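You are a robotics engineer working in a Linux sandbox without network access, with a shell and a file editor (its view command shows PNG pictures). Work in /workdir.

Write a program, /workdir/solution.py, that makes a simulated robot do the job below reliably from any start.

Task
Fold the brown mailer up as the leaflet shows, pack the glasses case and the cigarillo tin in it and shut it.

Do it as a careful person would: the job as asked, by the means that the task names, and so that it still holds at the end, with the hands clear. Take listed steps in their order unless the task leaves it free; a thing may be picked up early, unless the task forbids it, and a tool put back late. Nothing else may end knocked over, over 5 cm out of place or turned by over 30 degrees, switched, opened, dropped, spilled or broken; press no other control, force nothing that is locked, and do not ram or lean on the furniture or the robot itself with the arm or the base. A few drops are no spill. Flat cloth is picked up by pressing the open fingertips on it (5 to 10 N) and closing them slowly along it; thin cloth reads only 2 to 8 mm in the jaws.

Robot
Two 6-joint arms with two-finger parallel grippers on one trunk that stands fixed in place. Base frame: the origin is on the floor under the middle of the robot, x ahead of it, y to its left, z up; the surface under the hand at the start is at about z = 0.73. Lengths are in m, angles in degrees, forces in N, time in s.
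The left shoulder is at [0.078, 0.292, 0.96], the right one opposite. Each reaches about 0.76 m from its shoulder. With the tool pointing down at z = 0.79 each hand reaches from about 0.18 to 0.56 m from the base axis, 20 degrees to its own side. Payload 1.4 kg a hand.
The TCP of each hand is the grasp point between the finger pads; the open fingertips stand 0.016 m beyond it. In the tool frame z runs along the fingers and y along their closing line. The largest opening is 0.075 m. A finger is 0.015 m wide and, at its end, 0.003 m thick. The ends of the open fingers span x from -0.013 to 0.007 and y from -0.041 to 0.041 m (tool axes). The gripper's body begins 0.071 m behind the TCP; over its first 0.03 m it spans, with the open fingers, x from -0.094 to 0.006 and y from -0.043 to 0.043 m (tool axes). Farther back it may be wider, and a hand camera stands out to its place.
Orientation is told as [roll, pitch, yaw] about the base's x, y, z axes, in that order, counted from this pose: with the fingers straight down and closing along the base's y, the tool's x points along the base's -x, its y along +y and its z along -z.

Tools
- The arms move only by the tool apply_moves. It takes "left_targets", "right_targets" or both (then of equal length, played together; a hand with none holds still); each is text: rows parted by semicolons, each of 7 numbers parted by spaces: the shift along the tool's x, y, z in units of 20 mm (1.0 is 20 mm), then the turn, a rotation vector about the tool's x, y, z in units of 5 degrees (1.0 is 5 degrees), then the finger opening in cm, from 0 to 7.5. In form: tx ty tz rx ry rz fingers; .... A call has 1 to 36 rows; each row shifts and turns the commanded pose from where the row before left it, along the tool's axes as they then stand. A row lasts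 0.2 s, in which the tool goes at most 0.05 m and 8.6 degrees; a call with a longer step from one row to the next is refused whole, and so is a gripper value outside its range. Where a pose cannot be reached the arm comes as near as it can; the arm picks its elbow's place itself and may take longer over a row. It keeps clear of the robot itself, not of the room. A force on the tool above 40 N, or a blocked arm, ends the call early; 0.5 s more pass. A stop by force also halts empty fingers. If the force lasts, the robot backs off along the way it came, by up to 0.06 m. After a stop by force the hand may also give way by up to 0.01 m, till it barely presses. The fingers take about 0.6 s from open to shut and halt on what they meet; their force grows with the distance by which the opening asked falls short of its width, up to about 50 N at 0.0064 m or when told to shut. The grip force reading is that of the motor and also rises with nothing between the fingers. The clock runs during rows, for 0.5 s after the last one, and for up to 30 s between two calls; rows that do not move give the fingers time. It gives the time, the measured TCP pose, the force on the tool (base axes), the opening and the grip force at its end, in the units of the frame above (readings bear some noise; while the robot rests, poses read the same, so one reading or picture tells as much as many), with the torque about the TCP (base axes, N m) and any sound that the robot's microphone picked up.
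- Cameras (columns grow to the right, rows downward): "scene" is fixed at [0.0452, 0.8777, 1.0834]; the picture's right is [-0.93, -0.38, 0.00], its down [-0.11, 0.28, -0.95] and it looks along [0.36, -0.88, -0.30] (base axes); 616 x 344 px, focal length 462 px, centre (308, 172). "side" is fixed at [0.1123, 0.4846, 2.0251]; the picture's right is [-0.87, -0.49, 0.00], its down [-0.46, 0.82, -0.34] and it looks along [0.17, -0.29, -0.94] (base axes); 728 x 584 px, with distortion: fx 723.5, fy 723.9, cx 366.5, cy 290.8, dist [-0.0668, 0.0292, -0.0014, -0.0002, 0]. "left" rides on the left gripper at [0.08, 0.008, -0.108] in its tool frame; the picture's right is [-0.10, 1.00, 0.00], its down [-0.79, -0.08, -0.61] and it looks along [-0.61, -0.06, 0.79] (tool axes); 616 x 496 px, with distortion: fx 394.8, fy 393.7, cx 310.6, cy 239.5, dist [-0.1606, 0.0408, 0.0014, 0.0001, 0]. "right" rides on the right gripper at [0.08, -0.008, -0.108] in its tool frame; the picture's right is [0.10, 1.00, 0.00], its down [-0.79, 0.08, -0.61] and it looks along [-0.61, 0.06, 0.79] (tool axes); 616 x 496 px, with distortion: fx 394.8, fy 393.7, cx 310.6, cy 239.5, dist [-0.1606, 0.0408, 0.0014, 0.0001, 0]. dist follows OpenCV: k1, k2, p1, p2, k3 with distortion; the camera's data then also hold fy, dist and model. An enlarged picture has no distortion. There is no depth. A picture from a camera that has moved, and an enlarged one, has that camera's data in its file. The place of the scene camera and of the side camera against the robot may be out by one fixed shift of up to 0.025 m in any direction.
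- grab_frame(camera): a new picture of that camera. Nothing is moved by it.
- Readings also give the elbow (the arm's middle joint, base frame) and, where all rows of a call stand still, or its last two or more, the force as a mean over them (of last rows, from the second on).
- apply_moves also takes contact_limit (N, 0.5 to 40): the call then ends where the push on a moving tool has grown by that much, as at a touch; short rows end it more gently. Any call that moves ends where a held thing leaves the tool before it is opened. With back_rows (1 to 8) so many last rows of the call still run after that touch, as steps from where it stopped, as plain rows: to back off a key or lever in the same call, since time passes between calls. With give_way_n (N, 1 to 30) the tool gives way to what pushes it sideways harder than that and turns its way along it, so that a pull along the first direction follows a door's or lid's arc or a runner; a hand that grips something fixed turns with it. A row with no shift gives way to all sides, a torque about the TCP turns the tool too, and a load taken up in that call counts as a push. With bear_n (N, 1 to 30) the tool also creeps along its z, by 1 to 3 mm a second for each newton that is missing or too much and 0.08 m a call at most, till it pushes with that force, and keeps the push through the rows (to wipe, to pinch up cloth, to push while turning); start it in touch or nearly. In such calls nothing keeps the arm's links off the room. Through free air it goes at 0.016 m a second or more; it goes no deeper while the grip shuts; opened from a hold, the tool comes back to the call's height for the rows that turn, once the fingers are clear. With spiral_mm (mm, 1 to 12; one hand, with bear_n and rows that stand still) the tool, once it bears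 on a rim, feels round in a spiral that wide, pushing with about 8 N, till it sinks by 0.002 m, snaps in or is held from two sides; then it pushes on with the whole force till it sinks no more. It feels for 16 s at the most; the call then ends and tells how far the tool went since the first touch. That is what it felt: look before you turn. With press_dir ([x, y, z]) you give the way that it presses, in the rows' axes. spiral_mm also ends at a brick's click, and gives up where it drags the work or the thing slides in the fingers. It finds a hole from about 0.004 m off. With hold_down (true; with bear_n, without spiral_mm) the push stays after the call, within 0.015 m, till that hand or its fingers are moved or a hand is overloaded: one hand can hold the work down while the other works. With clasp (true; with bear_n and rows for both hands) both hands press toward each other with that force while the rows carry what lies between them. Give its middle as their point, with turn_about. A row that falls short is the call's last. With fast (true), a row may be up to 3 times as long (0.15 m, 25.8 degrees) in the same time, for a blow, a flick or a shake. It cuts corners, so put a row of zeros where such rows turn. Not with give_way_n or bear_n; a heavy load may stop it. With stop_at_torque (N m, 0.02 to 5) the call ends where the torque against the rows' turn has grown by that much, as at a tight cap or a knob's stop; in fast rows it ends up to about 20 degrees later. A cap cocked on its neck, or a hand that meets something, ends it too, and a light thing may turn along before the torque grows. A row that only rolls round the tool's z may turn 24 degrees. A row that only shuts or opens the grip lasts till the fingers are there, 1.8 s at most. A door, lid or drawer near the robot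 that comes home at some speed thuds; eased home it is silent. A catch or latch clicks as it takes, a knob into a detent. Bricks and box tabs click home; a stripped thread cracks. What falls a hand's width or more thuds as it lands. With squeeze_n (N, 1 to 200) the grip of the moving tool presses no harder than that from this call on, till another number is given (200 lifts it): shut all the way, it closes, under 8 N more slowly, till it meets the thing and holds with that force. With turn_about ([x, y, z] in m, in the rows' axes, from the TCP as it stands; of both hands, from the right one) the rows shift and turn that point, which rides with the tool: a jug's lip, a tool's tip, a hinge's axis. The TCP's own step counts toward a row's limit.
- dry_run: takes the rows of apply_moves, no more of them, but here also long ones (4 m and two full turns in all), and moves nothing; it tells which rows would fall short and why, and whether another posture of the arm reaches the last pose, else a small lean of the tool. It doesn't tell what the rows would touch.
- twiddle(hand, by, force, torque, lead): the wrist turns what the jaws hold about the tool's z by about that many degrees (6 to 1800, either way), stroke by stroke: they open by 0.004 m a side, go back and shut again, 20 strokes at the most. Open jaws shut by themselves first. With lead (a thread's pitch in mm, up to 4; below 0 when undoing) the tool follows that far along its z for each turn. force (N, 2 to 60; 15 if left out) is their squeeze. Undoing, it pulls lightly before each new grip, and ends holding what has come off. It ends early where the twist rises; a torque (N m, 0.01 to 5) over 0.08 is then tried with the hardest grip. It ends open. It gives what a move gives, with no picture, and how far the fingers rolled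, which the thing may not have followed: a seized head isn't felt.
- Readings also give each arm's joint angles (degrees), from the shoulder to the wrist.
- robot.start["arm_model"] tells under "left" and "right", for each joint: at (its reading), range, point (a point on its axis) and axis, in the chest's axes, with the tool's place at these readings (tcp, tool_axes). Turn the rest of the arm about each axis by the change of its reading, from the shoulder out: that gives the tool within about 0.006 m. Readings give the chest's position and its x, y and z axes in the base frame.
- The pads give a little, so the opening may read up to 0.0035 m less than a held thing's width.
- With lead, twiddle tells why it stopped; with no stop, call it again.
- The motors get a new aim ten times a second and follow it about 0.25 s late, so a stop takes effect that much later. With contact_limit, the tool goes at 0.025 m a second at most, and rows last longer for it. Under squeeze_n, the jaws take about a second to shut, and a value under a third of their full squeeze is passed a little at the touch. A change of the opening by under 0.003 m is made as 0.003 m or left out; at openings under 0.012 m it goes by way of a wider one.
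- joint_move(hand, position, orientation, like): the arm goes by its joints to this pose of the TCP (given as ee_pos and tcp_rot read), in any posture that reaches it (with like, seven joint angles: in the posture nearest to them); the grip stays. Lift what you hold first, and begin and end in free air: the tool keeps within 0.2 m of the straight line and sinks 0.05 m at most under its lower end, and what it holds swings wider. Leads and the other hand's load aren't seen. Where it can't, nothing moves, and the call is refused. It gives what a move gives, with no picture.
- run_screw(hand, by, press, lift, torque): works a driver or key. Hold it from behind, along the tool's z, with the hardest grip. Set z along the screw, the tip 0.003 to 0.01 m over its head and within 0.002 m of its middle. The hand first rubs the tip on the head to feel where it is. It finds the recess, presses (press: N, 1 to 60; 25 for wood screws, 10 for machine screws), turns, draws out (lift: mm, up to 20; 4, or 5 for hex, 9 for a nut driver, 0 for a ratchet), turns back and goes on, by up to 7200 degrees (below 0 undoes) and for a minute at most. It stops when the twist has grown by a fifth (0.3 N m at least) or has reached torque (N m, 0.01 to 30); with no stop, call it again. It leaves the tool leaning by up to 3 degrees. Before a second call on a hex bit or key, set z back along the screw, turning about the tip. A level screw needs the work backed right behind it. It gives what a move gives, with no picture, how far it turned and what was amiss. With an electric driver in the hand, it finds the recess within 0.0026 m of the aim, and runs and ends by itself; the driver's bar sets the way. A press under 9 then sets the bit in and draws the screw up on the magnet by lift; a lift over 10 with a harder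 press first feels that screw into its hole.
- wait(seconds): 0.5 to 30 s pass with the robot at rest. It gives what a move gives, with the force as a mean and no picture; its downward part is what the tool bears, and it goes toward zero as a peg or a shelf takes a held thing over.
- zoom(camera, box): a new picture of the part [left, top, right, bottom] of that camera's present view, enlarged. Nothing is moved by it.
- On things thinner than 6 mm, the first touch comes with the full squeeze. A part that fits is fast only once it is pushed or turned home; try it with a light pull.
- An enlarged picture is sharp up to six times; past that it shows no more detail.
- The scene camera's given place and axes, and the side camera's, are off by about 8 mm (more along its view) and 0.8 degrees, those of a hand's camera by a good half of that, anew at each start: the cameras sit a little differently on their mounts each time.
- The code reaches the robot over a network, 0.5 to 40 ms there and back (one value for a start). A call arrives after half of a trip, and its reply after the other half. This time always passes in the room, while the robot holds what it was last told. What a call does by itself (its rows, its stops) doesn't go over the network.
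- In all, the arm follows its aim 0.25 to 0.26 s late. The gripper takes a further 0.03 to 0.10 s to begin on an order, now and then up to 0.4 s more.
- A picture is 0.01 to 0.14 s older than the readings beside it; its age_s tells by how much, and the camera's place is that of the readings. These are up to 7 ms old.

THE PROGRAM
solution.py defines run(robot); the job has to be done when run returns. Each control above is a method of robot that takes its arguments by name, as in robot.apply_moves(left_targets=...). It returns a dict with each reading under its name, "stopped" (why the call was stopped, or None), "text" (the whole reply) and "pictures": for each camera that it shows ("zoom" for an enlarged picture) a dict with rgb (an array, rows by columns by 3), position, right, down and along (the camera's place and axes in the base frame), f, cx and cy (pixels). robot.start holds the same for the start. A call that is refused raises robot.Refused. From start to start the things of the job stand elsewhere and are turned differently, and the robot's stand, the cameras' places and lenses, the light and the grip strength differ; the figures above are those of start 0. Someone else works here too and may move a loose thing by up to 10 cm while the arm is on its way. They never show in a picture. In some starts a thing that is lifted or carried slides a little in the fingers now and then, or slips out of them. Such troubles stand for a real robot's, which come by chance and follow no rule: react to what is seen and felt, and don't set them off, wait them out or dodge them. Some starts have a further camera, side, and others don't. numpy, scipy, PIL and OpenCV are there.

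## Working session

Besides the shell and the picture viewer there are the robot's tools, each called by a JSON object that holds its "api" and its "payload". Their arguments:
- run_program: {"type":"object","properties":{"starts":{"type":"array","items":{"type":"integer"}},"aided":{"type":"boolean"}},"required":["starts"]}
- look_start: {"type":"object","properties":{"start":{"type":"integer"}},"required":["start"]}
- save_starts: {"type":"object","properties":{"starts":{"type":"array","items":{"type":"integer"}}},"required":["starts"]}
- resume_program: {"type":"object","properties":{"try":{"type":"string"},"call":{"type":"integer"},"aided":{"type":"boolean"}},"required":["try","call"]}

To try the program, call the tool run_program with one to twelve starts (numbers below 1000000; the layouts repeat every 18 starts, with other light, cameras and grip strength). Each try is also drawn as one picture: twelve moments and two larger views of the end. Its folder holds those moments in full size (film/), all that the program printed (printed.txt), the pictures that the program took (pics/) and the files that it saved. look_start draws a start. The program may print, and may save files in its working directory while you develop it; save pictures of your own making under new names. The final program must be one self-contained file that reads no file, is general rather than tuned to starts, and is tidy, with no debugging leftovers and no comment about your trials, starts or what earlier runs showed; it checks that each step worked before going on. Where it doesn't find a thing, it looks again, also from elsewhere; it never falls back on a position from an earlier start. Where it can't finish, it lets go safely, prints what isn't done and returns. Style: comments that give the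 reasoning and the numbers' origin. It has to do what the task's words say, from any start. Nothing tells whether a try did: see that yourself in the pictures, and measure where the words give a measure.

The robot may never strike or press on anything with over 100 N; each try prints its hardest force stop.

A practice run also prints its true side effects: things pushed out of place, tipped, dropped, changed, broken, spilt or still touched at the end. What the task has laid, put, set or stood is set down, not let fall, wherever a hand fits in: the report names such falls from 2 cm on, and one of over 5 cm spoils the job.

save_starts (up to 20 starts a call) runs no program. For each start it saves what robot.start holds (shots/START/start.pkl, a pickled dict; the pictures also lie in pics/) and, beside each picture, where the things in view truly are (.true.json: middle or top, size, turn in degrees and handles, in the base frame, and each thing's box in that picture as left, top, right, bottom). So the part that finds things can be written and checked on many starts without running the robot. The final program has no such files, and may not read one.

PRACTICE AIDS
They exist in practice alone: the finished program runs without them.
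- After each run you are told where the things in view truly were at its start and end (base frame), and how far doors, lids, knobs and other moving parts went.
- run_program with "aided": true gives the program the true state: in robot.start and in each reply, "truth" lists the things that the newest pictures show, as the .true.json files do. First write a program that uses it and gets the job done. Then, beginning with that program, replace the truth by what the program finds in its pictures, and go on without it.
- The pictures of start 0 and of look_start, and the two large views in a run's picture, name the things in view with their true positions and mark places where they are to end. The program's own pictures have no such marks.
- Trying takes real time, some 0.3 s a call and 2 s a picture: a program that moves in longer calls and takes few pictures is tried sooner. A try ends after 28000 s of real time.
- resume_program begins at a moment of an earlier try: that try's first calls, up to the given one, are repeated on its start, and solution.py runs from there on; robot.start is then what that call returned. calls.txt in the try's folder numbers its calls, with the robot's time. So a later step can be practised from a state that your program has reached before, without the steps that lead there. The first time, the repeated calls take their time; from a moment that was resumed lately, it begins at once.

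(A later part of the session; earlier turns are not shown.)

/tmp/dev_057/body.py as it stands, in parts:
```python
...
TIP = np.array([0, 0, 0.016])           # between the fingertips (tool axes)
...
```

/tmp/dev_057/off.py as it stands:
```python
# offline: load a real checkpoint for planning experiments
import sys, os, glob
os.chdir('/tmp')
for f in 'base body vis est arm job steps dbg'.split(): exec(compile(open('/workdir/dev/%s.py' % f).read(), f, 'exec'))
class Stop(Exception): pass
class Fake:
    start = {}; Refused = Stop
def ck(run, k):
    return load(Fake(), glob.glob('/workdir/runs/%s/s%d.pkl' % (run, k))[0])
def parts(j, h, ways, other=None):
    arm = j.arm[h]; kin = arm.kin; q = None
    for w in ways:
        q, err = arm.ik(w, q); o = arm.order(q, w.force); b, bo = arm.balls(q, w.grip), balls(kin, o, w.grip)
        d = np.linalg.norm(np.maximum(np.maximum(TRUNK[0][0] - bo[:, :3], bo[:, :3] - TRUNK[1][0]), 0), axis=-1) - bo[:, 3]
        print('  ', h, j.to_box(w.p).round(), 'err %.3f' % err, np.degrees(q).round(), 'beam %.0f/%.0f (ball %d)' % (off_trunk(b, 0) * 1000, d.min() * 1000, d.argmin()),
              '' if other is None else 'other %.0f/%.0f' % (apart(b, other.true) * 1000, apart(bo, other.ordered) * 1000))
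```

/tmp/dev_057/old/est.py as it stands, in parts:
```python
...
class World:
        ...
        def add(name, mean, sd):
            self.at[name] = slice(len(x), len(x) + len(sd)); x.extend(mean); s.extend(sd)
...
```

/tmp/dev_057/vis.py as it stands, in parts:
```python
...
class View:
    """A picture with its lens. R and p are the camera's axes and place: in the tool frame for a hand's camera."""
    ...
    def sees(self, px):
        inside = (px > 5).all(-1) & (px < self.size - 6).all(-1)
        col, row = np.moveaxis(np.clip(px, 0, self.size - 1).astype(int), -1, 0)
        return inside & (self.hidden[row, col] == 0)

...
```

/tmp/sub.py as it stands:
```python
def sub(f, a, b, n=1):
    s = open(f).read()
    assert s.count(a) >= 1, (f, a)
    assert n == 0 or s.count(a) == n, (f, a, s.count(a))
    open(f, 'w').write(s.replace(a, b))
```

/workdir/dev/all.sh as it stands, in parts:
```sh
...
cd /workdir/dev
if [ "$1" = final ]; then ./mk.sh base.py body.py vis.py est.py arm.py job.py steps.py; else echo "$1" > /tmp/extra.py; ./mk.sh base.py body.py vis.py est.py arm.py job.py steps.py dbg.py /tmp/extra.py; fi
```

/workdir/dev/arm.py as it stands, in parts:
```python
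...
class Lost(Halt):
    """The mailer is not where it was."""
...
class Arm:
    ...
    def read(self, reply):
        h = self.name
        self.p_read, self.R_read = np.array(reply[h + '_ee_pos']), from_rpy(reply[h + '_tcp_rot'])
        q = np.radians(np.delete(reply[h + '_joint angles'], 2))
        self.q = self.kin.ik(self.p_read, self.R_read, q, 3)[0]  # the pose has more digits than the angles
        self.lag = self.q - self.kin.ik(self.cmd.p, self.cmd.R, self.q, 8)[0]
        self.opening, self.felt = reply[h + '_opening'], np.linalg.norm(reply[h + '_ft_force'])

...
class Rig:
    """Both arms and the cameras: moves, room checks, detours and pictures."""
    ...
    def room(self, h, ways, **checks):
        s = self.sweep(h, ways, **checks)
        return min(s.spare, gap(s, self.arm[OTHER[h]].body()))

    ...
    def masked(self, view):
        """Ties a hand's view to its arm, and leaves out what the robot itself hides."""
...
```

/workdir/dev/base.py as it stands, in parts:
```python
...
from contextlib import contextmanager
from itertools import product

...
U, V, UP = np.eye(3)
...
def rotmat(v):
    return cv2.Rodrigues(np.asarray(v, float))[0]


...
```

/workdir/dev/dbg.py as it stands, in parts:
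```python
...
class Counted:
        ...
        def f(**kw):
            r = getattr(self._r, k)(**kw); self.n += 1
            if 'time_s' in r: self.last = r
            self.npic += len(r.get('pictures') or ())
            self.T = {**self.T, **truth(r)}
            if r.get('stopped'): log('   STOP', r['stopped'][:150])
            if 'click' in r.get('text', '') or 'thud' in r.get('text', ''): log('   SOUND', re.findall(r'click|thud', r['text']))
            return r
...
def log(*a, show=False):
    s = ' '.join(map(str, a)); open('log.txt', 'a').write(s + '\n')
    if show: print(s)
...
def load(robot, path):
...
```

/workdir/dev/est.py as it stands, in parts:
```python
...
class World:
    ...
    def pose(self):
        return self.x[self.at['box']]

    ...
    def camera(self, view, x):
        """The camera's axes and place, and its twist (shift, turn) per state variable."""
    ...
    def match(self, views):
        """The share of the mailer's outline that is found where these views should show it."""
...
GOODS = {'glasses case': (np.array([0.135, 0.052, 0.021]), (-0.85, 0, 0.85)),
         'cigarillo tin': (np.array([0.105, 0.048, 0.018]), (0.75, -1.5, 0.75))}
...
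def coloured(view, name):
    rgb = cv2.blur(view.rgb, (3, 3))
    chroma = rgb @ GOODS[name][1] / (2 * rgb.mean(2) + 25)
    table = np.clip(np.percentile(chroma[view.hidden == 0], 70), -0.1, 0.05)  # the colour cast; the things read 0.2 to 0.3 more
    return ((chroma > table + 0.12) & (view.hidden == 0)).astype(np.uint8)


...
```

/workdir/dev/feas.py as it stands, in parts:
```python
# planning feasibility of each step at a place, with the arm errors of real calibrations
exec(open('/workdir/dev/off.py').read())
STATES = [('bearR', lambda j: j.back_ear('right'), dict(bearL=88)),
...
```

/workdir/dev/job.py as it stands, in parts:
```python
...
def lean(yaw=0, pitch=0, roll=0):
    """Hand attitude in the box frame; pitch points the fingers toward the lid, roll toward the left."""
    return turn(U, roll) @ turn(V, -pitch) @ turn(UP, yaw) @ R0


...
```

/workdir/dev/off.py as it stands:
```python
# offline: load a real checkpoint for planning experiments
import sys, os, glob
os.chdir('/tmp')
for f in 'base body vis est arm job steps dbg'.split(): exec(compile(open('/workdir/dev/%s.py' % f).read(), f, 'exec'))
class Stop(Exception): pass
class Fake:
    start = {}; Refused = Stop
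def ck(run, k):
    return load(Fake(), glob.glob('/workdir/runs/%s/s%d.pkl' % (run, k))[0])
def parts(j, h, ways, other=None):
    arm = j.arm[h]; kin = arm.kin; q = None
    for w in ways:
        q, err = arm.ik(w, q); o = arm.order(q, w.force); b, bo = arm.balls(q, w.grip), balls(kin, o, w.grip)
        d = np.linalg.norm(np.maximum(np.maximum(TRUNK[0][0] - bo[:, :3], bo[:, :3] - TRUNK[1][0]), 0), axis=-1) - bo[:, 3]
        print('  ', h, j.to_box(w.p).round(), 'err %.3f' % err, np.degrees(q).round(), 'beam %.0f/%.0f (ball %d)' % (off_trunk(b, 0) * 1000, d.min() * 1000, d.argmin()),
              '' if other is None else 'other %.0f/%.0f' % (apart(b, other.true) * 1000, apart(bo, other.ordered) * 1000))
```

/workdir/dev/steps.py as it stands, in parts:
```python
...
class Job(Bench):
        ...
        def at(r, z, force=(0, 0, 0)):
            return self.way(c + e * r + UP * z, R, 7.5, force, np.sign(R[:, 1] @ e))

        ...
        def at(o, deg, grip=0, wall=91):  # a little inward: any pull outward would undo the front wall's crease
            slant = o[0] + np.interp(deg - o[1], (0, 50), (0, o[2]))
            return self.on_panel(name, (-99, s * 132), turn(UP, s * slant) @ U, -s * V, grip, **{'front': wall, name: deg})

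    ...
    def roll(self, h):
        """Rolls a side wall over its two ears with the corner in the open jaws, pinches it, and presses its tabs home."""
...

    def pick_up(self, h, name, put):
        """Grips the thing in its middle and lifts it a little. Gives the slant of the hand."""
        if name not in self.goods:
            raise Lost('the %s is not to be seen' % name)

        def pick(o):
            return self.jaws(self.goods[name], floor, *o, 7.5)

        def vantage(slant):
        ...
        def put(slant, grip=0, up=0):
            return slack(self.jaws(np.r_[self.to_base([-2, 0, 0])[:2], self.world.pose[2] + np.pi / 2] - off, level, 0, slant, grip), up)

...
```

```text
truly, parts that move: brown mailer front wall turns from 90 (shut) to 0 (open) degrees: 0 at the start, 0 to 145.1 on the way, 77.9 at the end; brown mailer back wall turns from 90 (shut) to 0 (open) degrees: -0 at the start, -0.1 to 41 on the way, 14.3 at the end; brown mailer right inner wall turns from 90 (shut) to 0 (open) degrees: 0 at the start, 0 to 26.3 on the way, 10.6 at the end; brown mailer left outer wall turns from 90 (shut) to 0 (open) degrees: -0 at the start, -0 to 51.3 on the way, 21.8 at the end; brown mailer left front ear turns from 90 (shut) to 0 (open) degrees: -0 at the start, -18.6 to 152.2 on the way, 84.5 at the end; brown mailer right outer wall turns from 90 (shut) to 0 (open) degrees: -0 at the start, -0 to 90.4 on the way, 46.4 at the end; brown mailer right front ear turns from 90 (shut) to 0 (open) degrees: -0 at the start, -23.7 to 152.6 on the way, 84.8 at the end; brown mailer right back ear turns from 90 (shut) to 0 (open) degrees: 0 at the start, 0 to 153.3 on the way, 86.5 at the end
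190.3 #134 TROUBLE the panel did not come up
490.0 #327 TROUBLE the mailer is not where it was
519.0 #343 TROUBLE the mailer is not where it was
574.9 #380 TROUBLE the mailer is not where it was
Not done: raise the back wall and roll the right side (the mailer is not where it was).
END 632 s

start 12: the program ran to its end; ended at 758 s after 490 calls; force stops 1, the hardest at 40 N; side effects: none; picture: runs/058_start12/film.png
truly, at the start (base frame, m): brown mailer middle [0.449, 0.151, 0.731], turned -64.0 degrees; glasses case middle [0.588, -0.322, 0.748], turned 140.0 degrees; brown mailer inside top [0.453, 0.152, 0.733], turned -64.0 degrees; cigarillo tin middle [0.532, -0.39, 0.747], turned 140.0 degrees; brown mailer left inner wall middle [0.36, 0.337, 0.731], turned to 0.0 degrees (shut 90.0, open 0.0); brown mailer left wall top middle [0.375, 0.304, 0.731], turned to 0.0 degrees (shut 90.0, open 0.0); brown mailer left outer wall middle [0.392, 0.27, 0.731], turned to -0.0 degrees (shut 90.0, open 0.0); brown mailer left back ear middle [0.479, 0.3, 0.731], turned to 0.0 degrees (shut 90.0, open 0.0); brown mailer left lid wing middle [0.567, 0.332, 0.731], turned to 0.0 degrees (shut 90.0, open 0.0); brown mailer left front ear middle [0.314, 0.22, 0.731], turned to -0.0 degrees (shut 90.0, open 0.0); yellow napkin middle [0.587, 0.692, 0.753], its own corners [[0.574, 0.702, 0.737], [0.623, 0.627, 0.735], [0.592, 0.656, 0.776], [0.6, 0.744, 0.735]], 15% lying open; white linen tub middle [0.6, 0.695, 0.745], turned -90.0 degrees; brown mailer back wall middle [0.533, 0.191, 0.731], turned to -0.0 degrees (shut 90.0, open 0.0); brown mailer lid middle [0.615, 0.23, 0.731], turned to -0.0 degrees (shut 90.0, open 0.0); brown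 mailer front wall middle [0.365, 0.11, 0.731], turned to 0.0 degrees (shut 90.0, open 0.0)
truly, at the end (base frame, m): brown mailer middle [0.378, 0.179, 0.731], turned -83.0 degrees; glasses case middle [0.375, 0.169, 0.743], turned -82.0 degrees; brown mailer inside top [0.382, 0.179, 0.733], turned -83.0 degrees; cigarillo tin middle [0.515, -0.42, 0.747], turned 142.0 degrees; brown mailer left lid wing middle [0.426, 0.298, 0.857], turned to 0.1 degrees (shut 90.0, open 0.0); brown mailer left wall top middle [0.367, 0.273, 0.8], turned to 80.6 degrees (shut 90.0, open 0.0); brown mailer left front ear middle [0.334, 0.269, 0.765], turned to 89.5 degrees (shut 90.0, open 0.0); brown mailer left outer wall middle [0.366, 0.277, 0.766], turned to 89.7 degrees (shut 90.0, open 0.0); brown mailer left inner wall middle [0.367, 0.27, 0.767], turned to 98.7 degrees (shut 90.0, open 0.0); brown mailer left back ear middle [0.4, 0.277, 0.765], turned to 89.5 degrees (shut 90.0, open 0.0); brown mailer tuck flap middle [0.444, 0.187, 0.945], turned to -0.4 degrees (shut 90.0, open 0.0); brown mailer lid middle [0.44, 0.187, 0.857], turned to -0.8 degrees (shut 90.0, open 0.0); brown mailer front wall middle [0.319, 0.172, 0.765], turned to 89.1 degrees (shut 90.0, open 0.0); brown mailer back wall middle [0.438, 0.186, 0.766], turned to 88.8 degrees (shut 90.0, open 0.0); grey parts board middle [0.561, -0.355, 0.734], turned 140.0 degrees; brown mailer right lid wing middle [0.454, 0.075, 0.857], turned to 0.1 degrees (shut 90.0, open 0.0)
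truly, parts that move: brown mailer left inner wall turns from 90 (shut) to 0 (open) degrees: 0 at the start, 0 to 101.4 on the way, 98.7 at the end; brown mailer left wall top turns from 90 (shut) to 0 (open) degrees: 0 at the start, 0 to 96.5 on the way, 80.6 at the end; brown mailer left outer wall turns from 90 (shut) to 0 (open) degrees: -0 at the start, -0 to 90.3 on the way, 89.7 at the end; brown mailer left back ear turns from 90 (shut) to 0 (open) degrees: 0 at the start, 0 to 155 on the way, 89.5 at the end; brown mailer left lid wing turns from 90 (shut) to 0 (open) degrees: 0 at the start, 0 to 0.1 on the way, 0.1 at the end; brown mailer left front ear turns from 90 (shut) to 0 (open) degrees: -0 at the start, -34.7 to 152.4 on the way, 89.5 at the end; brown mailer back wall turns from 90 (shut) to 0 (open) degrees: -0 at the start, -0.3 to 91.8 on the way, 88.8 at the end; brown mailer lid turns from 90 (shut) to 0 (open) degrees: -0 at the start, -1 to 0.2 on the way, -0.8 at the end
461.5 #302 TROUBLE stopped in row 1 (right hand): the force on the tool passed its limit at 40 N (the reading
575.2 #382 TROUBLE the cigarillo tin is not where it was
629.4 #415 TROUBLE the cigarillo tin is not where it was
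685.1 #450 TROUBLE the cigarillo tin is not where it was
Not done: pack the cigarillo tin (the cigarillo tin is not where it was).
END 758 s

start 14: the program ran to its end; ended at 547 s after 364 calls; force stops 1, the hardest at 40 N; side effects: none; picture: runs/058_start14/film.png
truly, at the start (base frame, m): brown mailer middle [0.443, 0.123, 0.731], turned -68.0 degrees; glasses case middle [0.541, -0.22, 0.748], turned 153.0 degrees; brown mailer inside top [0.447, 0.125, 0.733], turned -68.0 degrees; cigarillo tin middle [0.501, -0.298, 0.747], turned 153.0 degrees; brown mailer front wall middle [0.357, 0.088, 0.731], turned to 0.0 degrees (shut 90.0, open 0.0); brown mailer left front ear middle [0.313, 0.201, 0.731], turned to -0.0 degrees (shut 90.0, open 0.0); brown mailer left outer wall middle [0.393, 0.246, 0.731], turned to -0.0 degrees (shut 90.0, open 0.0); brown mailer right front ear middle [0.404, -0.024, 0.731], turned to -0.0 degrees (shut 90.0, open 0.0); brown mailer left wall top middle [0.379, 0.281, 0.731], turned to 0.0 degrees (shut 90.0, open 0.0); brown mailer left inner wall middle [0.365, 0.315, 0.731], turned to 0.0 degrees (shut 90.0, open 0.0); brown mailer right outer wall middle [0.493, 0.0, 0.731], turned to -0.0 degrees (shut 90.0, open 0.0); brown mailer back wall middle [0.529, 0.158, 0.731], turned to -0.0 degrees (shut 90.0, open 0.0); brown mailer left back ear middle [0.482, 0.27, 0.731], turned to 0.0 degrees (shut 90.0, open 0.0); brown mailer right wall top middle [0.507, -0.034, 0.731], turned to 0.0 degrees (shut 90.0, open 0.0); brown mailer right back ear middle [0.573, 0.045, 0.731], turned to 0.0 degrees (shut 90.0, open 0.0); brown mailer right inner wall middle [0.521, -0.068, 0.731], turned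 to 0.0 degrees (shut 90.0, open 0.0)
truly, at the end (base frame, m): brown mailer middle [0.394, 0.191, 0.731], turned -91.0 degrees; glasses case middle [0.389, 0.206, 0.743], turned -88.0 degrees; brown mailer inside top [0.398, 0.191, 0.733], turned -91.0 degrees; cigarillo tin middle [0.501, -0.298, 0.747], turned 153.0 degrees; brown mailer left lid wing middle [0.458, 0.303, 0.857], turned to 0.2 degrees (shut 90.0, open 0.0); brown mailer left wall top middle [0.395, 0.287, 0.8], turned to 88.5 degrees (shut 90.0, open 0.0); brown mailer left front ear middle [0.362, 0.287, 0.764], turned to 89.5 degrees (shut 90.0, open 0.0); brown mailer left outer wall middle [0.395, 0.29, 0.766], turned to 89.6 degrees (shut 90.0, open 0.0); brown mailer left inner wall middle [0.395, 0.283, 0.766], turned to 90.9 degrees (shut 90.0, open 0.0); brown mailer left back ear middle [0.428, 0.286, 0.765], turned to 89.5 degrees (shut 90.0, open 0.0); brown mailer tuck flap middle [0.461, 0.19, 0.945], turned to -0.9 degrees (shut 90.0, open 0.0); brown mailer lid middle [0.457, 0.19, 0.857], turned to -1.5 degrees (shut 90.0, open 0.0); brown mailer front wall middle [0.334, 0.192, 0.765], turned to 89.3 degrees (shut 90.0, open 0.0); grey parts board middle [0.521, -0.258, 0.734], turned 153.0 degrees; brown mailer back wall middle [0.453, 0.19, 0.766], turned to 88.9 degrees (shut 90.0, open 0.0); brown mailer right lid wing middle [0.455, 0.078, 0.857], turned to -0.9 degrees (shut 90.0, open 0.0)
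truly, parts that move: brown mailer front wall turns from 90 (shut) to 0 (open) degrees: 0 at the start, 0 to 149.5 on the way, 89.3 at the end; brown mailer left front ear turns from 90 (shut) to 0 (open) degrees: -0 at the start, -33.5 to 151.8 on the way, 89.5 at the end; brown mailer left outer wall turns from 90 (shut) to 0 (open) degrees: -0 at the start, -0 to 90 on the way, 89.6 at the end; brown mailer right front ear turns from 90 (shut) to 0 (open) degrees: -0 at the start, -38.2 to 152.2 on the way, 89.5 at the end; brown mailer left wall top turns from 90 (shut) to 0 (open) degrees: 0 at the start, 0 to 98.8 on the way, 88.5 at the end; brown mailer left inner wall turns from 90 (shut) to 0 (open) degrees: 0 at the start, 0 to 103.3 on the way, 90.9 at the end; brown mailer right outer wall turns from 90 (shut) to 0 (open) degrees: -0 at the start, -0 to 90.4 on the way, 89.6 at the end; brown mailer back wall turns from 90 (shut) to 0 (open) degrees: -0 at the start, -0 to 92.3 on the way, 88.9 at the end
510.6 #338 TROUBLE stopped in row 2 (right hand): the force on the tool passed its limit at 40 N (the reading
522.7 #346 TROUBLE the glasses case is not where it was
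540.0 #358 TROUBLE the right arm has no room to work
Not done: pack the glasses case (the right arm has no room to work).
END 547 s

start 15: the program ran to its end; ended at 742 s after 481 calls; force stops 0; side effects: none; picture: runs/058_start15/film.png
truly, at the start (base frame, m): brown mailer middle [0.382, 0.171, 0.731], turned -53.0 degrees; glasses case middle [0.514, -0.192, 0.748], turned 47.0 degrees; brown mailer inside top [0.385, 0.174, 0.733], turned -53.0 degrees; cigarillo tin middle [0.449, -0.133, 0.747], turned 47.0 degrees; brown mailer front wall middle [0.308, 0.115, 0.731], turned to 0.0 degrees (shut 90.0, open 0.0); brown mailer left outer wall middle [0.301, 0.276, 0.731], turned to -0.0 degrees (shut 90.0, open 0.0); brown mailer left front ear middle [0.235, 0.212, 0.731], turned to -0.0 degrees (shut 90.0, open 0.0); brown mailer back wall middle [0.456, 0.228, 0.731], turned to -0.0 degrees (shut 90.0, open 0.0); brown mailer left wall top middle [0.278, 0.306, 0.731], turned to -0.0 degrees (shut 90.0, open 0.0); brown mailer left back ear middle [0.381, 0.323, 0.731], turned to 0.0 degrees (shut 90.0, open 0.0); brown mailer left inner wall middle [0.256, 0.335, 0.731], turned to 0.0 degrees (shut 90.0, open 0.0); brown mailer right outer wall middle [0.462, 0.066, 0.731], turned to -0.0 degrees (shut 90.0, open 0.0); brown mailer right front ear middle [0.383, 0.019, 0.731], turned to -0.0 degrees (shut 90.0, open 0.0); brown mailer right back ear middle [0.528, 0.13, 0.731], turned to 0.0 degrees (shut 90.0, open 0.0); brown mailer lid middle [0.528, 0.283, 0.731], turned to -0.0 degrees (shut 90.0, open 0.0); brown mailer right wall top middle [0.485, 0.036, 0.731], turned to 0.0 degrees (shut 90.0, open 0.0)
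truly, at the end (base frame, m): brown mailer middle [0.363, 0.172, 0.731], turned -90.0 degrees; glasses case middle [0.361, 0.174, 0.743], turned 91.0 degrees; brown mailer inside top [0.367, 0.172, 0.733], turned -90.0 degrees; cigarillo tin middle [0.361, 0.14, 0.763], turned 90.0 degrees; brown mailer left wall top middle [0.363, 0.267, 0.8], turned to 88.8 degrees (shut 90.0, open 0.0); brown mailer left front ear middle [0.33, 0.267, 0.764], turned to 89.5 degrees (shut 90.0, open 0.0); brown mailer left outer wall middle [0.363, 0.271, 0.766], turned to 89.6 degrees (shut 90.0, open 0.0); brown mailer left inner wall middle [0.363, 0.263, 0.766], turned to 90.6 degrees (shut 90.0, open 0.0); brown mailer left lid wing middle [0.364, 0.256, 0.772], turned to 97.3 degrees (shut 90.0, open 0.0); brown mailer lid middle [0.364, 0.172, 0.797], turned to 91.5 degrees (shut 90.0, open 0.0); grey parts board middle [0.482, -0.163, 0.734], turned 47.0 degrees; brown mailer front wall middle [0.304, 0.172, 0.765], turned to 89.4 degrees (shut 90.0, open 0.0); brown mailer tuck flap middle [0.307, 0.172, 0.764], turned to 88.1 degrees (shut 90.0, open 0.0); brown mailer back wall middle [0.421, 0.172, 0.766], turned to 90.8 degrees (shut 90.0, open 0.0); brown mailer right wall top middle [0.363, 0.077, 0.8], turned to 83.8 degrees (shut 90.0, open 0.0); brown mailer right front ear middle [0.33, 0.077, 0.764], turned to 89.5 degrees (shut 90.0, open 0.0)
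truly, parts that move: brown mailer front wall turns from 90 (shut) to 0 (open) degrees: 0 at the start, 0 to 145.7 on the way, 89.4 at the end; brown mailer left outer wall turns from 90 (shut) to 0 (open) degrees: -0 at the start, -0 to 90.3 on the way, 89.6 at the end; brown mailer left front ear turns from 90 (shut) to 0 (open) degrees: -0 at the start, -19.8 to 152.7 on the way, 89.5 at the end; brown mailer back wall turns from 90 (shut) to 0 (open) degrees: -0 at the start, -0 to 90.9 on the way, 90.8 at the end; brown mailer left wall top turns from 90 (shut) to 0 (open) degrees: -0 at the start, -0 to 97.7 on the way, 88.8 at the end; brown mailer left back ear turns from 90 (shut) to 0 (open) degrees: 0 at the start, 0 to 151.3 on the way, 89.5 at the end; brown mailer left inner wall turns from 90 (shut) to 0 (open) degrees: 0 at the start, 0 to 107.3 on the way, 90.6 at the end; brown mailer right outer wall turns from 90 (shut) to 0 (open) degrees: -0 at the start, -0 to 90.4 on the way, 89.6 at the end
END 742 s

start 17: the program ran to its end; ended at 748 s after 495 calls; force stops 1, the hardest at 40 N; side effects: none; picture: runs/058_start17/film.png
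truly, at the start (base frame, m): brown mailer middle [0.463, 0.17, 0.731], turned -124.0 degrees; glasses case middle [0.438, -0.151, 0.748], turned -149.0 degrees; brown mailer inside top [0.466, 0.168, 0.733], turned -124.0 degrees; cigarillo tin middle [0.483, -0.226, 0.747], turned -149.0 degrees; brown mailer front wall middle [0.385, 0.221, 0.731], turned to 0.0 degrees (shut 90.0, open 0.0); brown mailer right front ear middle [0.319, 0.12, 0.731], turned to -0.0 degrees (shut 90.0, open 0.0); brown mailer right outer wall middle [0.389, 0.06, 0.731], turned to -0.0 degrees (shut 90.0, open 0.0); brown mailer right wall top middle [0.369, 0.029, 0.731], turned to 0.0 degrees (shut 90.0, open 0.0); brown mailer left front ear middle [0.453, 0.322, 0.731], turned to -0.0 degrees (shut 90.0, open 0.0); brown mailer right inner wall middle [0.348, -0.002, 0.731], turned to 0.0 degrees (shut 90.0, open 0.0); brown mailer back wall middle [0.54, 0.119, 0.731], turned to -0.0 degrees (shut 90.0, open 0.0); brown mailer left outer wall middle [0.536, 0.281, 0.731], turned to -0.0 degrees (shut 90.0, open 0.0); brown mailer right back ear middle [0.472, 0.018, 0.731], turned to 0.0 degrees (shut 90.0, open 0.0); brown mailer left wall top middle [0.557, 0.312, 0.731], turned to 0.0 degrees (shut 90.0, open 0.0); brown mailer left back ear middle [0.606, 0.22, 0.731], turned to 0.0 degrees (shut 90.0, open 0.0); brown mailer left inner wall middle [0.577, 0.342, 0.731], turned to 0.0 degrees (shut 90.0, open 0.0)
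truly, at the end (base frame, m): brown mailer middle [0.383, 0.172, 0.731], turned -90.0 degrees; glasses case middle [0.378, 0.166, 0.743], turned -90.0 degrees; cigarillo tin middle [0.376, 0.139, 0.763], turned -90.0 degrees; brown mailer left wall top middle [0.383, 0.267, 0.8], turned to 87.8 degrees (shut 90.0, open 0.0); brown mailer left front ear middle [0.35, 0.267, 0.764], turned to 89.5 degrees (shut 90.0, open 0.0); brown mailer left outer wall middle [0.383, 0.27, 0.766], turned to 89.6 degrees (shut 90.0, open 0.0); brown mailer left inner wall middle [0.383, 0.263, 0.766], turned to 91.6 degrees (shut 90.0, open 0.0); brown mailer left lid wing middle [0.385, 0.255, 0.772], turned to 97.3 degrees (shut 90.0, open 0.0); brown mailer left back ear middle [0.415, 0.267, 0.764], turned to 89.5 degrees (shut 90.0, open 0.0); grey parts board middle [0.46, -0.188, 0.734], turned -149.0 degrees; brown mailer lid middle [0.383, 0.172, 0.797], turned to 91.3 degrees (shut 90.0, open 0.0); brown mailer front wall middle [0.324, 0.172, 0.765], turned to 89.3 degrees (shut 90.0, open 0.0); brown mailer tuck flap middle [0.327, 0.172, 0.764], turned to 88.4 degrees (shut 90.0, open 0.0); brown mailer back wall middle [0.441, 0.172, 0.766], turned to 91.0 degrees (shut 90.0, open 0.0); brown mailer right wall top middle [0.383, 0.076, 0.8], turned to 87.3 degrees (shut 90.0, open 0.0); brown mailer right front ear middle [0.35, 0.077, 0.764], turned to 89.5 degrees (shut 90.0, open 0.0)
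truly, parts that move: brown mailer front wall turns from 90 (shut) to 0 (open) degrees: 0 at the start, 0 to 146.9 on the way, 89.3 at the end; brown mailer right front ear turns from 90 (shut) to 0 (open) degrees: -0 at the start, -27.9 to 153 on the way, 89.5 at the end; brown mailer right outer wall turns from 90 (shut) to 0 (open) degrees: -0 at the start, -0 to 90.4 on the way, 89.6 at the end; brown mailer right wall top turns from 90 (shut) to 0 (open) degrees: 0 at the start, 0 to 98.6 on the way, 87.3 at the end; brown mailer left front ear turns from 90 (shut) to 0 (open) degrees: -0 at the start, -23 to 152.5 on the way, 89.5 at the end; brown mailer right inner wall turns from 90 (shut) to 0 (open) degrees: 0 at the start, 0 to 104.3 on the way, 92.1 at the end; brown mailer back wall turns from 90 (shut) to 0 (open) degrees: -0 at the start, -1 to 92.3 on the way, 91 at the end; brown mailer left outer wall turns from 90 (shut) to 0 (open) degrees: -0 at the start, -0 to 90.4 on the way, 89.6 at the end
723.3 #482 TROUBLE stopped in row 28 (left hand): the force on the tool passed its limit at 40 N (the reading
END 748 s
```

```bash
cd /workdir
for s in 4 6 15 17 12 14; do echo "== $s"; sed -n '/^-- 11 /,/^-- 13 /p' runs/058_start$s/log.txt | grep "pack:\|pick_up:\|STOP\|best" | sed 's/ t0//g' | cut -c1-150 | tail -$([ $s = 6 ] && echo 26 || echo 0); done; echo; sed -n '/^-- 11 /,/^-- 13 /p' runs/058_start14/log.txt | grep "pack:\|pick_up:\|STOP\|best\|TROU" | sed 's/ t0//g' | cut -c1-150 | head -14; grep -n "^def find_goods" -A34 dev/est.py
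```

```text
== 4
== 6
   best (1, 30)
   best 0
559.2 #379 pick_up:1709 |  | r [36 -459 14] e[-4 -2 1] g75 F[0 1 1]
561.9 #380 pick_up:1711 |  case 456 -287 748 240 | r [38 -460 15] e[-2 -3 1] g52 F[0 0 4]
563.3 #381 pick_up:1714 |  case 456 -287 777 240 t1 | r [37 -460 41] e[-2 -3 -3] g52 F[0 0 -3]
568.8 #385 pack:1730 0.5s LOOK m0.95 box [ 0.2  4.  -0. ]  
572.1 #386 pack:1732 |  case 377 160 826 4 t2 | r [-5 -3 95] e[-3 -5 -6] g52 F[-4 -3 -1]
575.9 #392 pack:1738 |  case 376 156 815 4 t3 | r [-8 -7 83] e[-6 -7 -8] g52 F[4 3 -1]
580.8 #396 pack:1740 |  box 386 162 4 case 379 164 744 5 | r [-6 3 13] e[-4 3 7] g52 F[1 -1 5]
582.0 #397 pack:1742 |  box 384 162 3 case 377 164 743 4 | r [-6 2 10] e[-4 2 1] g59 F[1 1 2]
584.3 #398 pack:1743 | lid=-1 box 381 160 3 case 375 162 743 4 | r [-25 -20 109] e[-3 0 -1] g59 F[4 3 0]
584.3 #401 pack:1744 0.5s LOOK m0.96 box [0.2 0.3 0.2]  
   best (1, 30)
   best 0
600.5 #410 pick_up:1709 |  | r [-6 -524 14] e[-5 -1 0] g75 F[2 0 1]
603.5 #411 pick_up:1711 |   tin 411 -364 747 240 | r [-4 -526 14] e[-3 -3 1] g48 F[0 0 3]
604.8 #412 pick_up:1714 |   tin 412 -364 777 240 | r [-4 -526 42] e[-3 -3 -1] g48 F[-1 1 -2]
610.4 #416 pack:1730 0.4s LOOK m0.96 box [-0.  -0.   0.2]  
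613.9 #417 pack:1732 |   tin 375 156 829 3 t1 | r [-3 -3 96] e[-1 -5 -4] g48 F[-5 -5 0]
618.3 #423 pack:1738 |   tin 376 131 819 3 t1 | r [-4 -29 85] e[-2 -4 -6] g48 F[3 3 0]
622.2 #426 pack:1740 | lid=-4  tin 378 135 763 4 | r [-3 -24 31] e[-1 1 3] g48 F[0 0 4]
623.3 #427 pack:1742 |  | r [-4 -25 28] e[-2 0 -2] g54 F[1 1 0]
625.5 #428 pack:1743 | lid=-1 case 374 162 743 3  tin 376 134 763 3 | r [-23 -46 110] e[-1 -1 -1] g54 F[3 3 0]
625.5 #431 pack:1744 0.4s LOOK m0.96 box [ 0.2 -0.4  0.2]  
== 15
== 17
== 12
== 14

   best (1, 40)
   best 0
487.2 #319 pick_up:1709 |  | r [120 -419 14] e[-3 0 0] g75 F[-1 0 5]
490.0 #320 pick_up:1711 |  case 542 -220 749 243 | r [121 -421 14] e[-2 -3 0] g52 F[-1 0 4]
491.3 #321 pick_up:1714 |  case 539 -220 772 243 t1 | r [118 -421 36] e[-5 -2 -8] g52 F[0 0 -3]
496.9 #325 pack:1730 0.4s LOOK m0.83 box [0.6 6.6 0.2]  
500.1 #326 pack:1732 |  case 393 177 826 2 t2 | r [-1 -3 93] e[1 -5 -8] g52 F[-3 -3 -1]
504.4 #332 pack:1738 |  case 386 209 815 2 t2 | r [-8 31 82] e[-6 0 -9] g52 F[-3 -5 -1]
509.7 #337 pack:1740 | lid=-5 box 390 194 -3 case 396 230 779 4 t32 | r [4 50 46] e[6 18 39] g52 F[-2 -4 10]
   STOP stopped in row 2 (right hand): the force on the tool passed its limit at 40 N (the readings are from after the stop); the commanded pose is no
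510.6 #338 pack:1742 |  box 392 193 -2 case 390 210 743 2 | r [-4 38 11] e[0 0 0] g59 F[0 -2 2]
510.6 #338 TROUBLE stopped in row 2 (right hand): the force on the tool passed its limit at 40 N (the reading
   best 0.04
   best (1, 30)
350:def find_goods(world, views, name, floor):
351-    """x, y and yaw of the thing, lying at height floor, from the view that shows most of it; None if none shows half of it."""
352-    size, found = GOODS[name][0], []
353-    for view in views:
354-        Rc, eye, _ = world.camera(view, world.x)
355-        for blob in cv2.findContours(coloured(view, name), cv2.RETR_EXTERNAL, cv2.CHAIN_APPROX_NONE)[0]:
356-            if len(blob) < 60:
357-                continue
358-            hull = cv2.convexHull(blob)[:, 0]  # bridges print and glare
359-            px = np.vstack([np.linspace(a, b, 1 + np.abs(b - a).max() // 3, False) for a, b in zip(hull, np.roll(hull, -1, 0))])
360-            rays = view.rays(px)
361-            down = rays @ Rc.T
362-            top = (eye + down * (floor + 0.7 * size[2] - eye[2]) / np.minimum(down[:, 2:], -0.01))[:, :2].astype(np.float32)
363-            middle, sides, angle = cv2.minAreaRect(top)
364-            if (0.5 < cv2.contourArea(top) / size[:2].prod() < 2.2 and max(sides) < 1.5 * size[0] and min(sides) < 2 * size[1]
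365-                    and 0.1 < middle[0] < 0.8 and abs(middle[1]) < 0.7):
366-                own = np.all([view.sees(px + d) for d in product((-6, 6), repeat=2)], 0)  # not the rim of the picture or of a finger
367-                guess = np.array([*middle, np.radians(angle + 90 * (sides[0] < sides[1]))])
368-                found.append((own.sum() * own.mean() ** 2, guess, rays[own], Rc, eye, view.f[0]))
369-    if not found:
370-        return None
371-    _, guess, rays, Rc, eye, f = max(found, key=lambda k: k[0])
372-    # The corners are rounded and the foot lies in the dark, so the colour fills a block that is some 3 mm smaller all round.
373-    block = np.array(list(product((-0.5, 0.5), (-0.5, 0.5), (0.3, 1)))) * (size - [0.006, 0.004, 0.001])
374-
375-    def misfit(pose):
376-        """How many pixels each point of the outline lies outside the silhouette of a block that lies so."""
377-        C = (block @ rotmat(UP * pose[2]).T + [*pose[:2], floor] - eye) @ Rc
378-        return np.r_[(rays @ ConvexHull(C[:, :2] / C[:, 2:]).equations.T).max(1) * f, (pose - guess) / [0.01, 0.01, 0.2]]
379-
380-    return least_squares(misfit, guess, loss='soft_l1', f_scale=2, x_scale=[0.01, 0.01, 0.2]).x
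```

```bash
cd /workdir/dev; cat > /tmp/g1.py <<'EOF'
import glob,cv2,numpy as np,re,sys
def pic(run,call):
    L=open('/workdir/runs/%s/calls.txt'%run).read().split('\n')
    n=sum(1 for l in L[:call+1] if re.search('grab_frame|zoom',l)); 
    names=[x for x in sorted(glob.glob('/workdir/runs/%s/pics/*.png'%run)) if not x.split('/')[-1].startswith('000')]
    return names[n-1], L[call][:60]
if __name__=='__main__':
    print(open('/workdir/runs/058_start14/calls.txt').read().split('\n')[324:333:2])
EOF
python3 /tmp/g1.py | cut -c1-700; grep -n "grab_frame" /workdir/runs/058_start14/calls.txt | sed -n '/^3[123]/p' | cut -c1-80; ls /workdir/runs/058_start14/pics | tail -12;  sed -n '/^-- 12 /,/^-- 13 /p' /workdir/runs/058_start12/log.txt | sed 's/ t0//g' | cut -c1-150 | head -12;  sed -n '/^-- 11 /,/^-- 13 /p' /workdir/runs/058_start0/log.txt | head -5 | cut -c1-150
```

```text
['325 496.9 s zoom', '327 500.9 s apply_moves', '329 502.3 s apply_moves', '331 503.1 s grab_frame', '333 505.1 s apply_moves']
31:31 53.5 s grab_frame
312:312 479.5 s grab_frame
318:318 485.9 s grab_frame
323:323 496.9 s grab_frame
324:324 496.9 s grab_frame
331:331 503.1 s grab_frame
397_left.json
397_left.png
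398_right.json
398_right.png
399_scene.json
399_scene.png
401_left.json
401_left.png
402_right.json
402_right.png
403_zoom.json
403_zoom.png
-- 12 pack the cigarillo tin #362
545.9 #363 travel:1028 |  | l [-48 251 224] e[-1 2 0] g75 F[-2 0 -1]
   best (1, 30)
   best 10
552.9 #364 travel:1028 |  | r [36 -544 113] e[-3 -2 -1] g75 F[-2 1 0]
555.6 #366 travel:1028 |  | r [80 -586 44] e[-4 -2 1] g75 F[0 -1 2]
559.9 #372 pick_up:1709 |  | r [80 -583 12] e[-4 1 -1] g75 F[-1 1 2]
562.9 #373 pick_up:1711 |   tin 532 -390 747 231 | r [82 -583 12] e[-2 1 -1] g48 F[-2 0 3]
564.2 #374 pick_up:1714 |   tin 530 -390 779 231 t1 | r [80 -583 42] e[-4 1 -2] g48 F[0 0 -2]
570.3 #375 travel:1028 |   tin 359 -28 832 6 t1 | r [-42 -203 95] e[-5 -5 -6] g48 F[-1 0 -2]
570.3 #378 pack:1730 0.5s LOOK m0.96 box [-0.4 -0.3  0.1] front+3 
573.8 #379 pack:1732 |   tin 374 172 819 7 t4 | r [-3 -4 89] e[-1 -7 -11] g48 F[-5 -5 -1]
-- 11 pack the glasses case #332
509.0 #333 travel:1028 |  box 381 172 5 t0 | l [-57 251 222] e[-2 -3 -2] g75 F[-4 -1 -1]
509.0 #333 TROUBLE the right arm has no room to work
511.0 #334 let_go:1217 |  box 380 172 5 t0 | r [-10 -25 7] e[0 4 2] g30 F[-2 -1 4]
   best 0.04
```

```bash
cd /workdir; ls runs/058_start14/pics | grep png | sed -n '/^3[123]/p' | tr '\n' ' '; ls runs/058_start6/pics | grep png | sed -n '/^4[0-3]/p' | tr '\n' ' '; ls runs/058_start12/pics | grep png | sed -n '/^4[01]/p' | tr '\n' ' '
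```

```text
318_left.png 319_right.png 320_zoom.png 323_left.png 324_right.png 325_zoom.png 327_left.png 328_right.png 329_zoom.png 333_left.png 334_right.png 335_zoom.png 400_zoom.png 408_left.png 409_right.png 410_zoom.png 413_right.png 420_right.png 425_left.png 426_right.png 427_zoom.png 433_right.png 401_left.png 402_right.png 403_zoom.png 406_right.png 412_right.png 418_left.png 419_right.png 
```

```bash
cd /workdir; cat > dev/pic.py <<'EOF'
# pic.py RUN:CALL ... -> pics/a.png (the picture taken at or before that call)
import glob,cv2,numpy as np,re,sys
def pic(run,call):
    L=[l for l in open('/workdir/runs/%s/calls.txt'%run).read().split('\n') if re.match(r'\d+ ',l) and int(l.split()[0])<=call]
    n=sum(1 for l in L if re.search('grab_frame|zoom',l))
    names=[x for x in sorted(glob.glob('/workdir/runs/%s/pics/*.png'%run)) if not x.split('/')[-1].startswith('000')]
    return names[n-1]
if __name__=='__main__':
    ims=[]
    for a in sys.argv[1:]:
        r,c=a.split(':'); n=pic(r,int(c)); print(n[-30:]); ims.append(cv2.resize(cv2.imread(n),(400,322)))
    ims+=[ims[0]*0]*(-len(ims)%3 if len(ims)>3 else 0)
    cv2.imwrite('/workdir/pics/a.png',np.vstack([np.hstack(ims[i:i+3]) for i in range(0,len(ims),3)]))
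EOF
python3 dev/pic.py 058_start14:331 058_start6:422 058_start12:381
```

```text
058_start14/pics/372_right.png
/058_start6/pics/466_right.png
/058_start12/pics/420_zoom.png
```

View /workdir/pics/a.png

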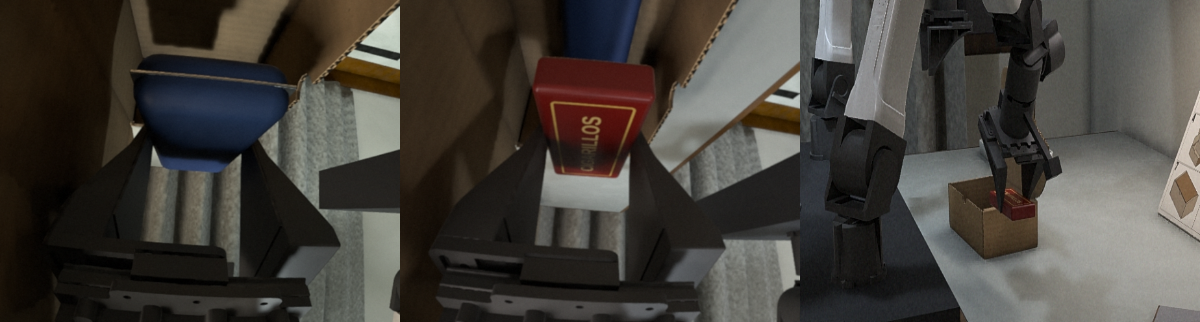

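```bash
cd /workdir/dev; cat > /tmp/e5.py <<'EOF'
exec(open('/tmp/sub.py').read())
s=open('est.py').read()
a=s.index("def find_goods(")
s=s[:a]+'''def outlines(view, name):
    """For each patch of the thing's colour: rays through its convex outline, and which of them are the thing's own edge."""
    patches = cv2.morphologyEx(coloured(view, name), cv2.MORPH_CLOSE, np.ones((7, 7)))  # bridges the case's seam
    for blob in cv2.findContours(patches, cv2.RETR_EXTERNAL, cv2.CHAIN_APPROX_NONE)[0]:
        if len(blob) >= 60:
            hull = cv2.convexHull(blob)[:, 0]  # bridges print and glare
            px = np.vstack([np.linspace(a, b, 1 + np.abs(b - a).max() // 3, False) for a, b in zip(hull, np.roll(hull, -1, 0))])
            yield view.rays(px), np.all([view.sees(px + d) for d in product((-6, 6), repeat=2)], 0)


def fit_block(name, rays, Rc, eye, f, guess, sd):
    """x, y, yaw and floor height of the thing whose silhouette these rays touch."""
    # The corners are rounded and the foot lies in the dark, so the colour fills a block that is some 3 mm smaller all round.
    block = np.array(list(product((-0.5, 0.5), (-0.5, 0.5), (0.3, 1)))) * (GOODS[name][0] - [0.006, 0.004, 0.001])

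    def misfit(pose):
        """How many pixels each point of the outline lies outside the silhouette of a block that lies so."""
        C = (block @ rotmat(UP * pose[2]).T + pose[[0, 1, 3]] - eye) @ Rc
        return np.r_[(rays @ ConvexHull(C[:, :2] / np.maximum(C[:, 2:], 0.01)).equations.T).max(1) * f, (pose - guess) / sd]

    return least_squares(misfit, guess, loss='soft_l1', f_scale=2, x_scale=[0.01, 0.01, 0.2, 0.01]).x


def find_goods(world, views, name, floor):
    """x, y and yaw of the thing, lying at height floor, from the view that shows most of it; None if none shows half of it."""
    size, found = GOODS[name][0], []
    for view in views:
        Rc, eye, _ = world.camera(view, world.x)
        for rays, own in outlines(view, name):
            down = rays @ Rc.T
            top = (eye + down * (floor + 0.7 * size[2] - eye[2]) / np.minimum(down[:, 2:], -0.01))[:, :2].astype(np.float32)
            middle, sides, angle = cv2.minAreaRect(top)
            if (0.5 < cv2.contourArea(top) / size[:2].prod() < 2.2 and max(sides) < 1.5 * size[0] and min(sides) < 2 * size[1]
                    and 0.1 < middle[0] < 0.8 and abs(middle[1]) < 0.7):
                guess = np.array([*middle, np.radians(angle + 90 * (sides[0] < sides[1])), floor])
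                found.append((own.sum() * own.mean() ** 2, (rays[own], Rc, eye, view.f[0], guess)))
    return fit_block(name, *max(found, key=lambda k: k[0])[1], [0.01, 0.01, 0.2, 1e-5])[:3] if found else None
'''
open('est.py','w').write(s)
sub('steps.py','''    def pick_up(self, h, name, put):''','''    def in_jaws(self, h, name, slant):
        """How far the held thing's middle lies beyond the fingertips. Its height is left free, so its width tells how near it is."""
        view, R = self.view(h), lean(0, slant)
        seen = [rays[own] for rays, own in outlines(view, name)]
        if not seen:
            raise Lost('the %s is not in the hand' % name)
        eye = R @ (view.p + self.world.x[self.world.at[h + ' cam'][:3]] - TIP - [0.005, 0, 0])
        return fit_block(name, max(seen, key=len), R @ view.R, eye, view.f[0], np.array([0, 0, 0, -0.003]), [0.02, 0.002, 0.03, 0.005])

    def pick_up(self, h, name, put):''')
EOF
python3 /tmp/e5.py; cat > /tmp/g2.py <<'EOF'
exec(open('/workdir/dev/off.py').read())
import json
exec(open('/workdir/dev/pic.py').read().split("if __name__")[0])
for run in ['058_start%d'%k for k in (4,6,7,10,12,14,15,17)]:
    L=open('/workdir/runs/%s/log.txt'%run).read().split('\n'); j=ck(run,11); name=None; done=set()
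    calls=open('/workdir/runs/%s/calls.txt'%run).read().split('\n')
    for l in L:
        m=re.match(r'-- 1[12] pack the (.*) #',l)
        if m: name=m.group(1)
        m=re.match(r'   best \((\d), (\d+)\)',l)
        if m and name: slant=int(m.group(2))
        m=re.match(r'[\d.]+ #(\d+) (pick_up:1714|pack:1732)',l)
        if m and m.group(2)=='pack:1732' and name not in done:
            done.add(name); c=int(m.group(1))
            c=[int(x.split()[0]) for x in calls if 'grab_frame' in x and int(x.split()[0])>c][0]
            n=pic(run,c); P=json.load(open(n[:-3]+'json')); P['rgb']=cv2.imread(n)[...,::-1]
            v=View('right',P); arm=j.arm['right']
            ref=[r for r in __import__('itertools').islice((pickle.load(f) for f in [open('/workdir/runs/%s/looks.pkl'%run,'rb')]*3),3)][1]['views']
            ref=[s for s in ref if s['name']=='right'][0]
            arm.R_read=v.R@ref['R'].T; arm.p_read=v.p-arm.R_read@ref['p']; arm.opening=GOODS[name][0][1]
            j.arm={'right':arm}; j.view=lambda h: Rig.masked(j,v)
            r=j.in_jaws('right',name,slant)
            print(run,name[-4:],slant,(r*[1000,1000,57,1000]).round(1), re.sub(' +',' ',l.split('|')[1]), l.split('|')[2][:16])
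EOF
python3 /tmp/g2.py
```

```text
058_start4 case 30 [ 6.3 -0.8 -0.9 -4.1]  case 382 176 825 3 t2   r [-1 -2 92] e[
058_start4  tin 30 [-2.9 -1.   0.7  1.5]  tin 378 176 828 3 t2   r [-1 -2 93] e[
058_start6 case 30 [ 2.2 -0.7 -0.4 -7.6]  case 377 160 826 4 t2   r [-5 -3 95] e[
058_start6  tin 30 [-5.1 -0.6  0.4 -1.3]  tin 375 156 829 3 t1   r [-3 -3 96] e[
058_start7 case 30 [ 2.6 -0.6 -0.5 -3.8]  case 380 167 829 0 t1   r [-1 -3 93] e[
058_start7  tin 30 [ 0.3 -0.8 -0.1 -1.8]  tin 377 169 828 0 t1   r [-1 -1 94] e[
058_start10 case 30 [ 4.9 -0.6 -0.9 -6.6]  case 386 155 825 -2 t2   r [1 -5 93] e[3
058_start10  tin 30 [ 0.3 -1.2 -0.2 -0.3]  tin 384 158 829 -2 t1   r [1 -7 96] e[3
058_start12 case 30 [ 5.8 -0.2  0.1 -4.9]  case 374 171 821 8 t3   r [-5 -6 87] e[
058_start12  tin 30 [-0.4 -0.2  0.5 -4.2]  tin 374 172 819 7 t4   r [-3 -4 89] e[
058_start14 case 40 [ 5.3  1.5 -0.2 -5.5]  case 393 177 826 2 t2   r [-1 -3 93] e[
058_start15 case 30 [  9.8   0.   -1.  -10.4]  case 378 168 823 180 t3   r [-3 -2 93] e[
058_start15  tin 30 [ 4.5 -0.6  0.6 -0.9]  tin 374 169 830 180 t1   r [-2 -2 96] e[
058_start17 case 30 [ 8.  -0.5 -0.6 -5.9]  case 381 172 827 1 t1   r [-4 -4 93] e[
058_start17  tin 30 [-0.  -1.1  0.1 -1.8]  tin 379 171 828 0 t1   r [-3 -4 96] e[
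```

```bash
cd /workdir/dev; cat > /tmp/g3.py <<'EOF'
import re,numpy as np
for k in (4,6,7,10,12,14,15,17):
    name=None; done=set(); err=np.zeros(3)
    for l in open('/workdir/runs/058_start%d/log.txt'%k):
        m=re.search(r'\|.* box (\d+) (-?\d+) (-?\d+) t',l)
        if m: box=np.array(m.groups(),float)
        m=re.search(r'LOOK m\S+ box \[(.*?)\]',l)
        if m: err=np.array(m.group(1).split(),float)
        m=re.match(r'-- 1[12] pack the (.*) #',l)
        if m: name=m.group(1)
        if 'pack:1732' in l and name not in done:
            done.add(name); t=np.array(re.search(name[-4:].strip()+r' (\d+) (-?\d+) ',l).groups(),float); tip=np.array(re.search(r'r \[(.*?)\]',l).group(1).split(),float)
            b=box+err; a=np.radians(b[2]); V=np.array([-np.sin(a),np.cos(a)])
            print(k,name[-4:],'thing v - tip v = %.1f'%((t-b[:2])@V-tip[1]),'look err',err)
EOF
python3 /tmp/g3.py
```

```text
4 case thing v - tip v = -0.8 look err [-0.2 -1.1  0.3]
4  tin thing v - tip v = -0.3 look err [-0.5 -1.4  0.5]
6 case thing v - tip v = -1.4 look err [ 0.2  4.  -0. ]
6  tin thing v - tip v = -0.7 look err [-0.  -0.   0.2]
7 case thing v - tip v = -3.3 look err [-1.3  2.3  0.2]
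7  tin thing v - tip v = -1.7 look err [-1.7  0.7 -0.1]
10 case thing v - tip v = -5.1 look err [0.4 0.1 0.9]
10  tin thing v - tip v = 1.1 look err [ 0.2 -0.1  0.5]
12 case thing v - tip v = -0.5 look err [-0.3  0.3  0.4]
12  tin thing v - tip v = -2.2 look err [-0.4 -0.3  0.1]
14 case thing v - tip v = -4.6 look err [0.6 6.6 0.2]
15 case thing v - tip v = 0.2 look err [0.2 1.9 0. ]
15  tin thing v - tip v = 4.0 look err [0.5 1.  0.3]
17 case thing v - tip v = 3.4 look err [-0.7 -0.2 -0.4]
17  tin thing v - tip v = 3.8 look err [-0.3 -0.8 -0.7]
```

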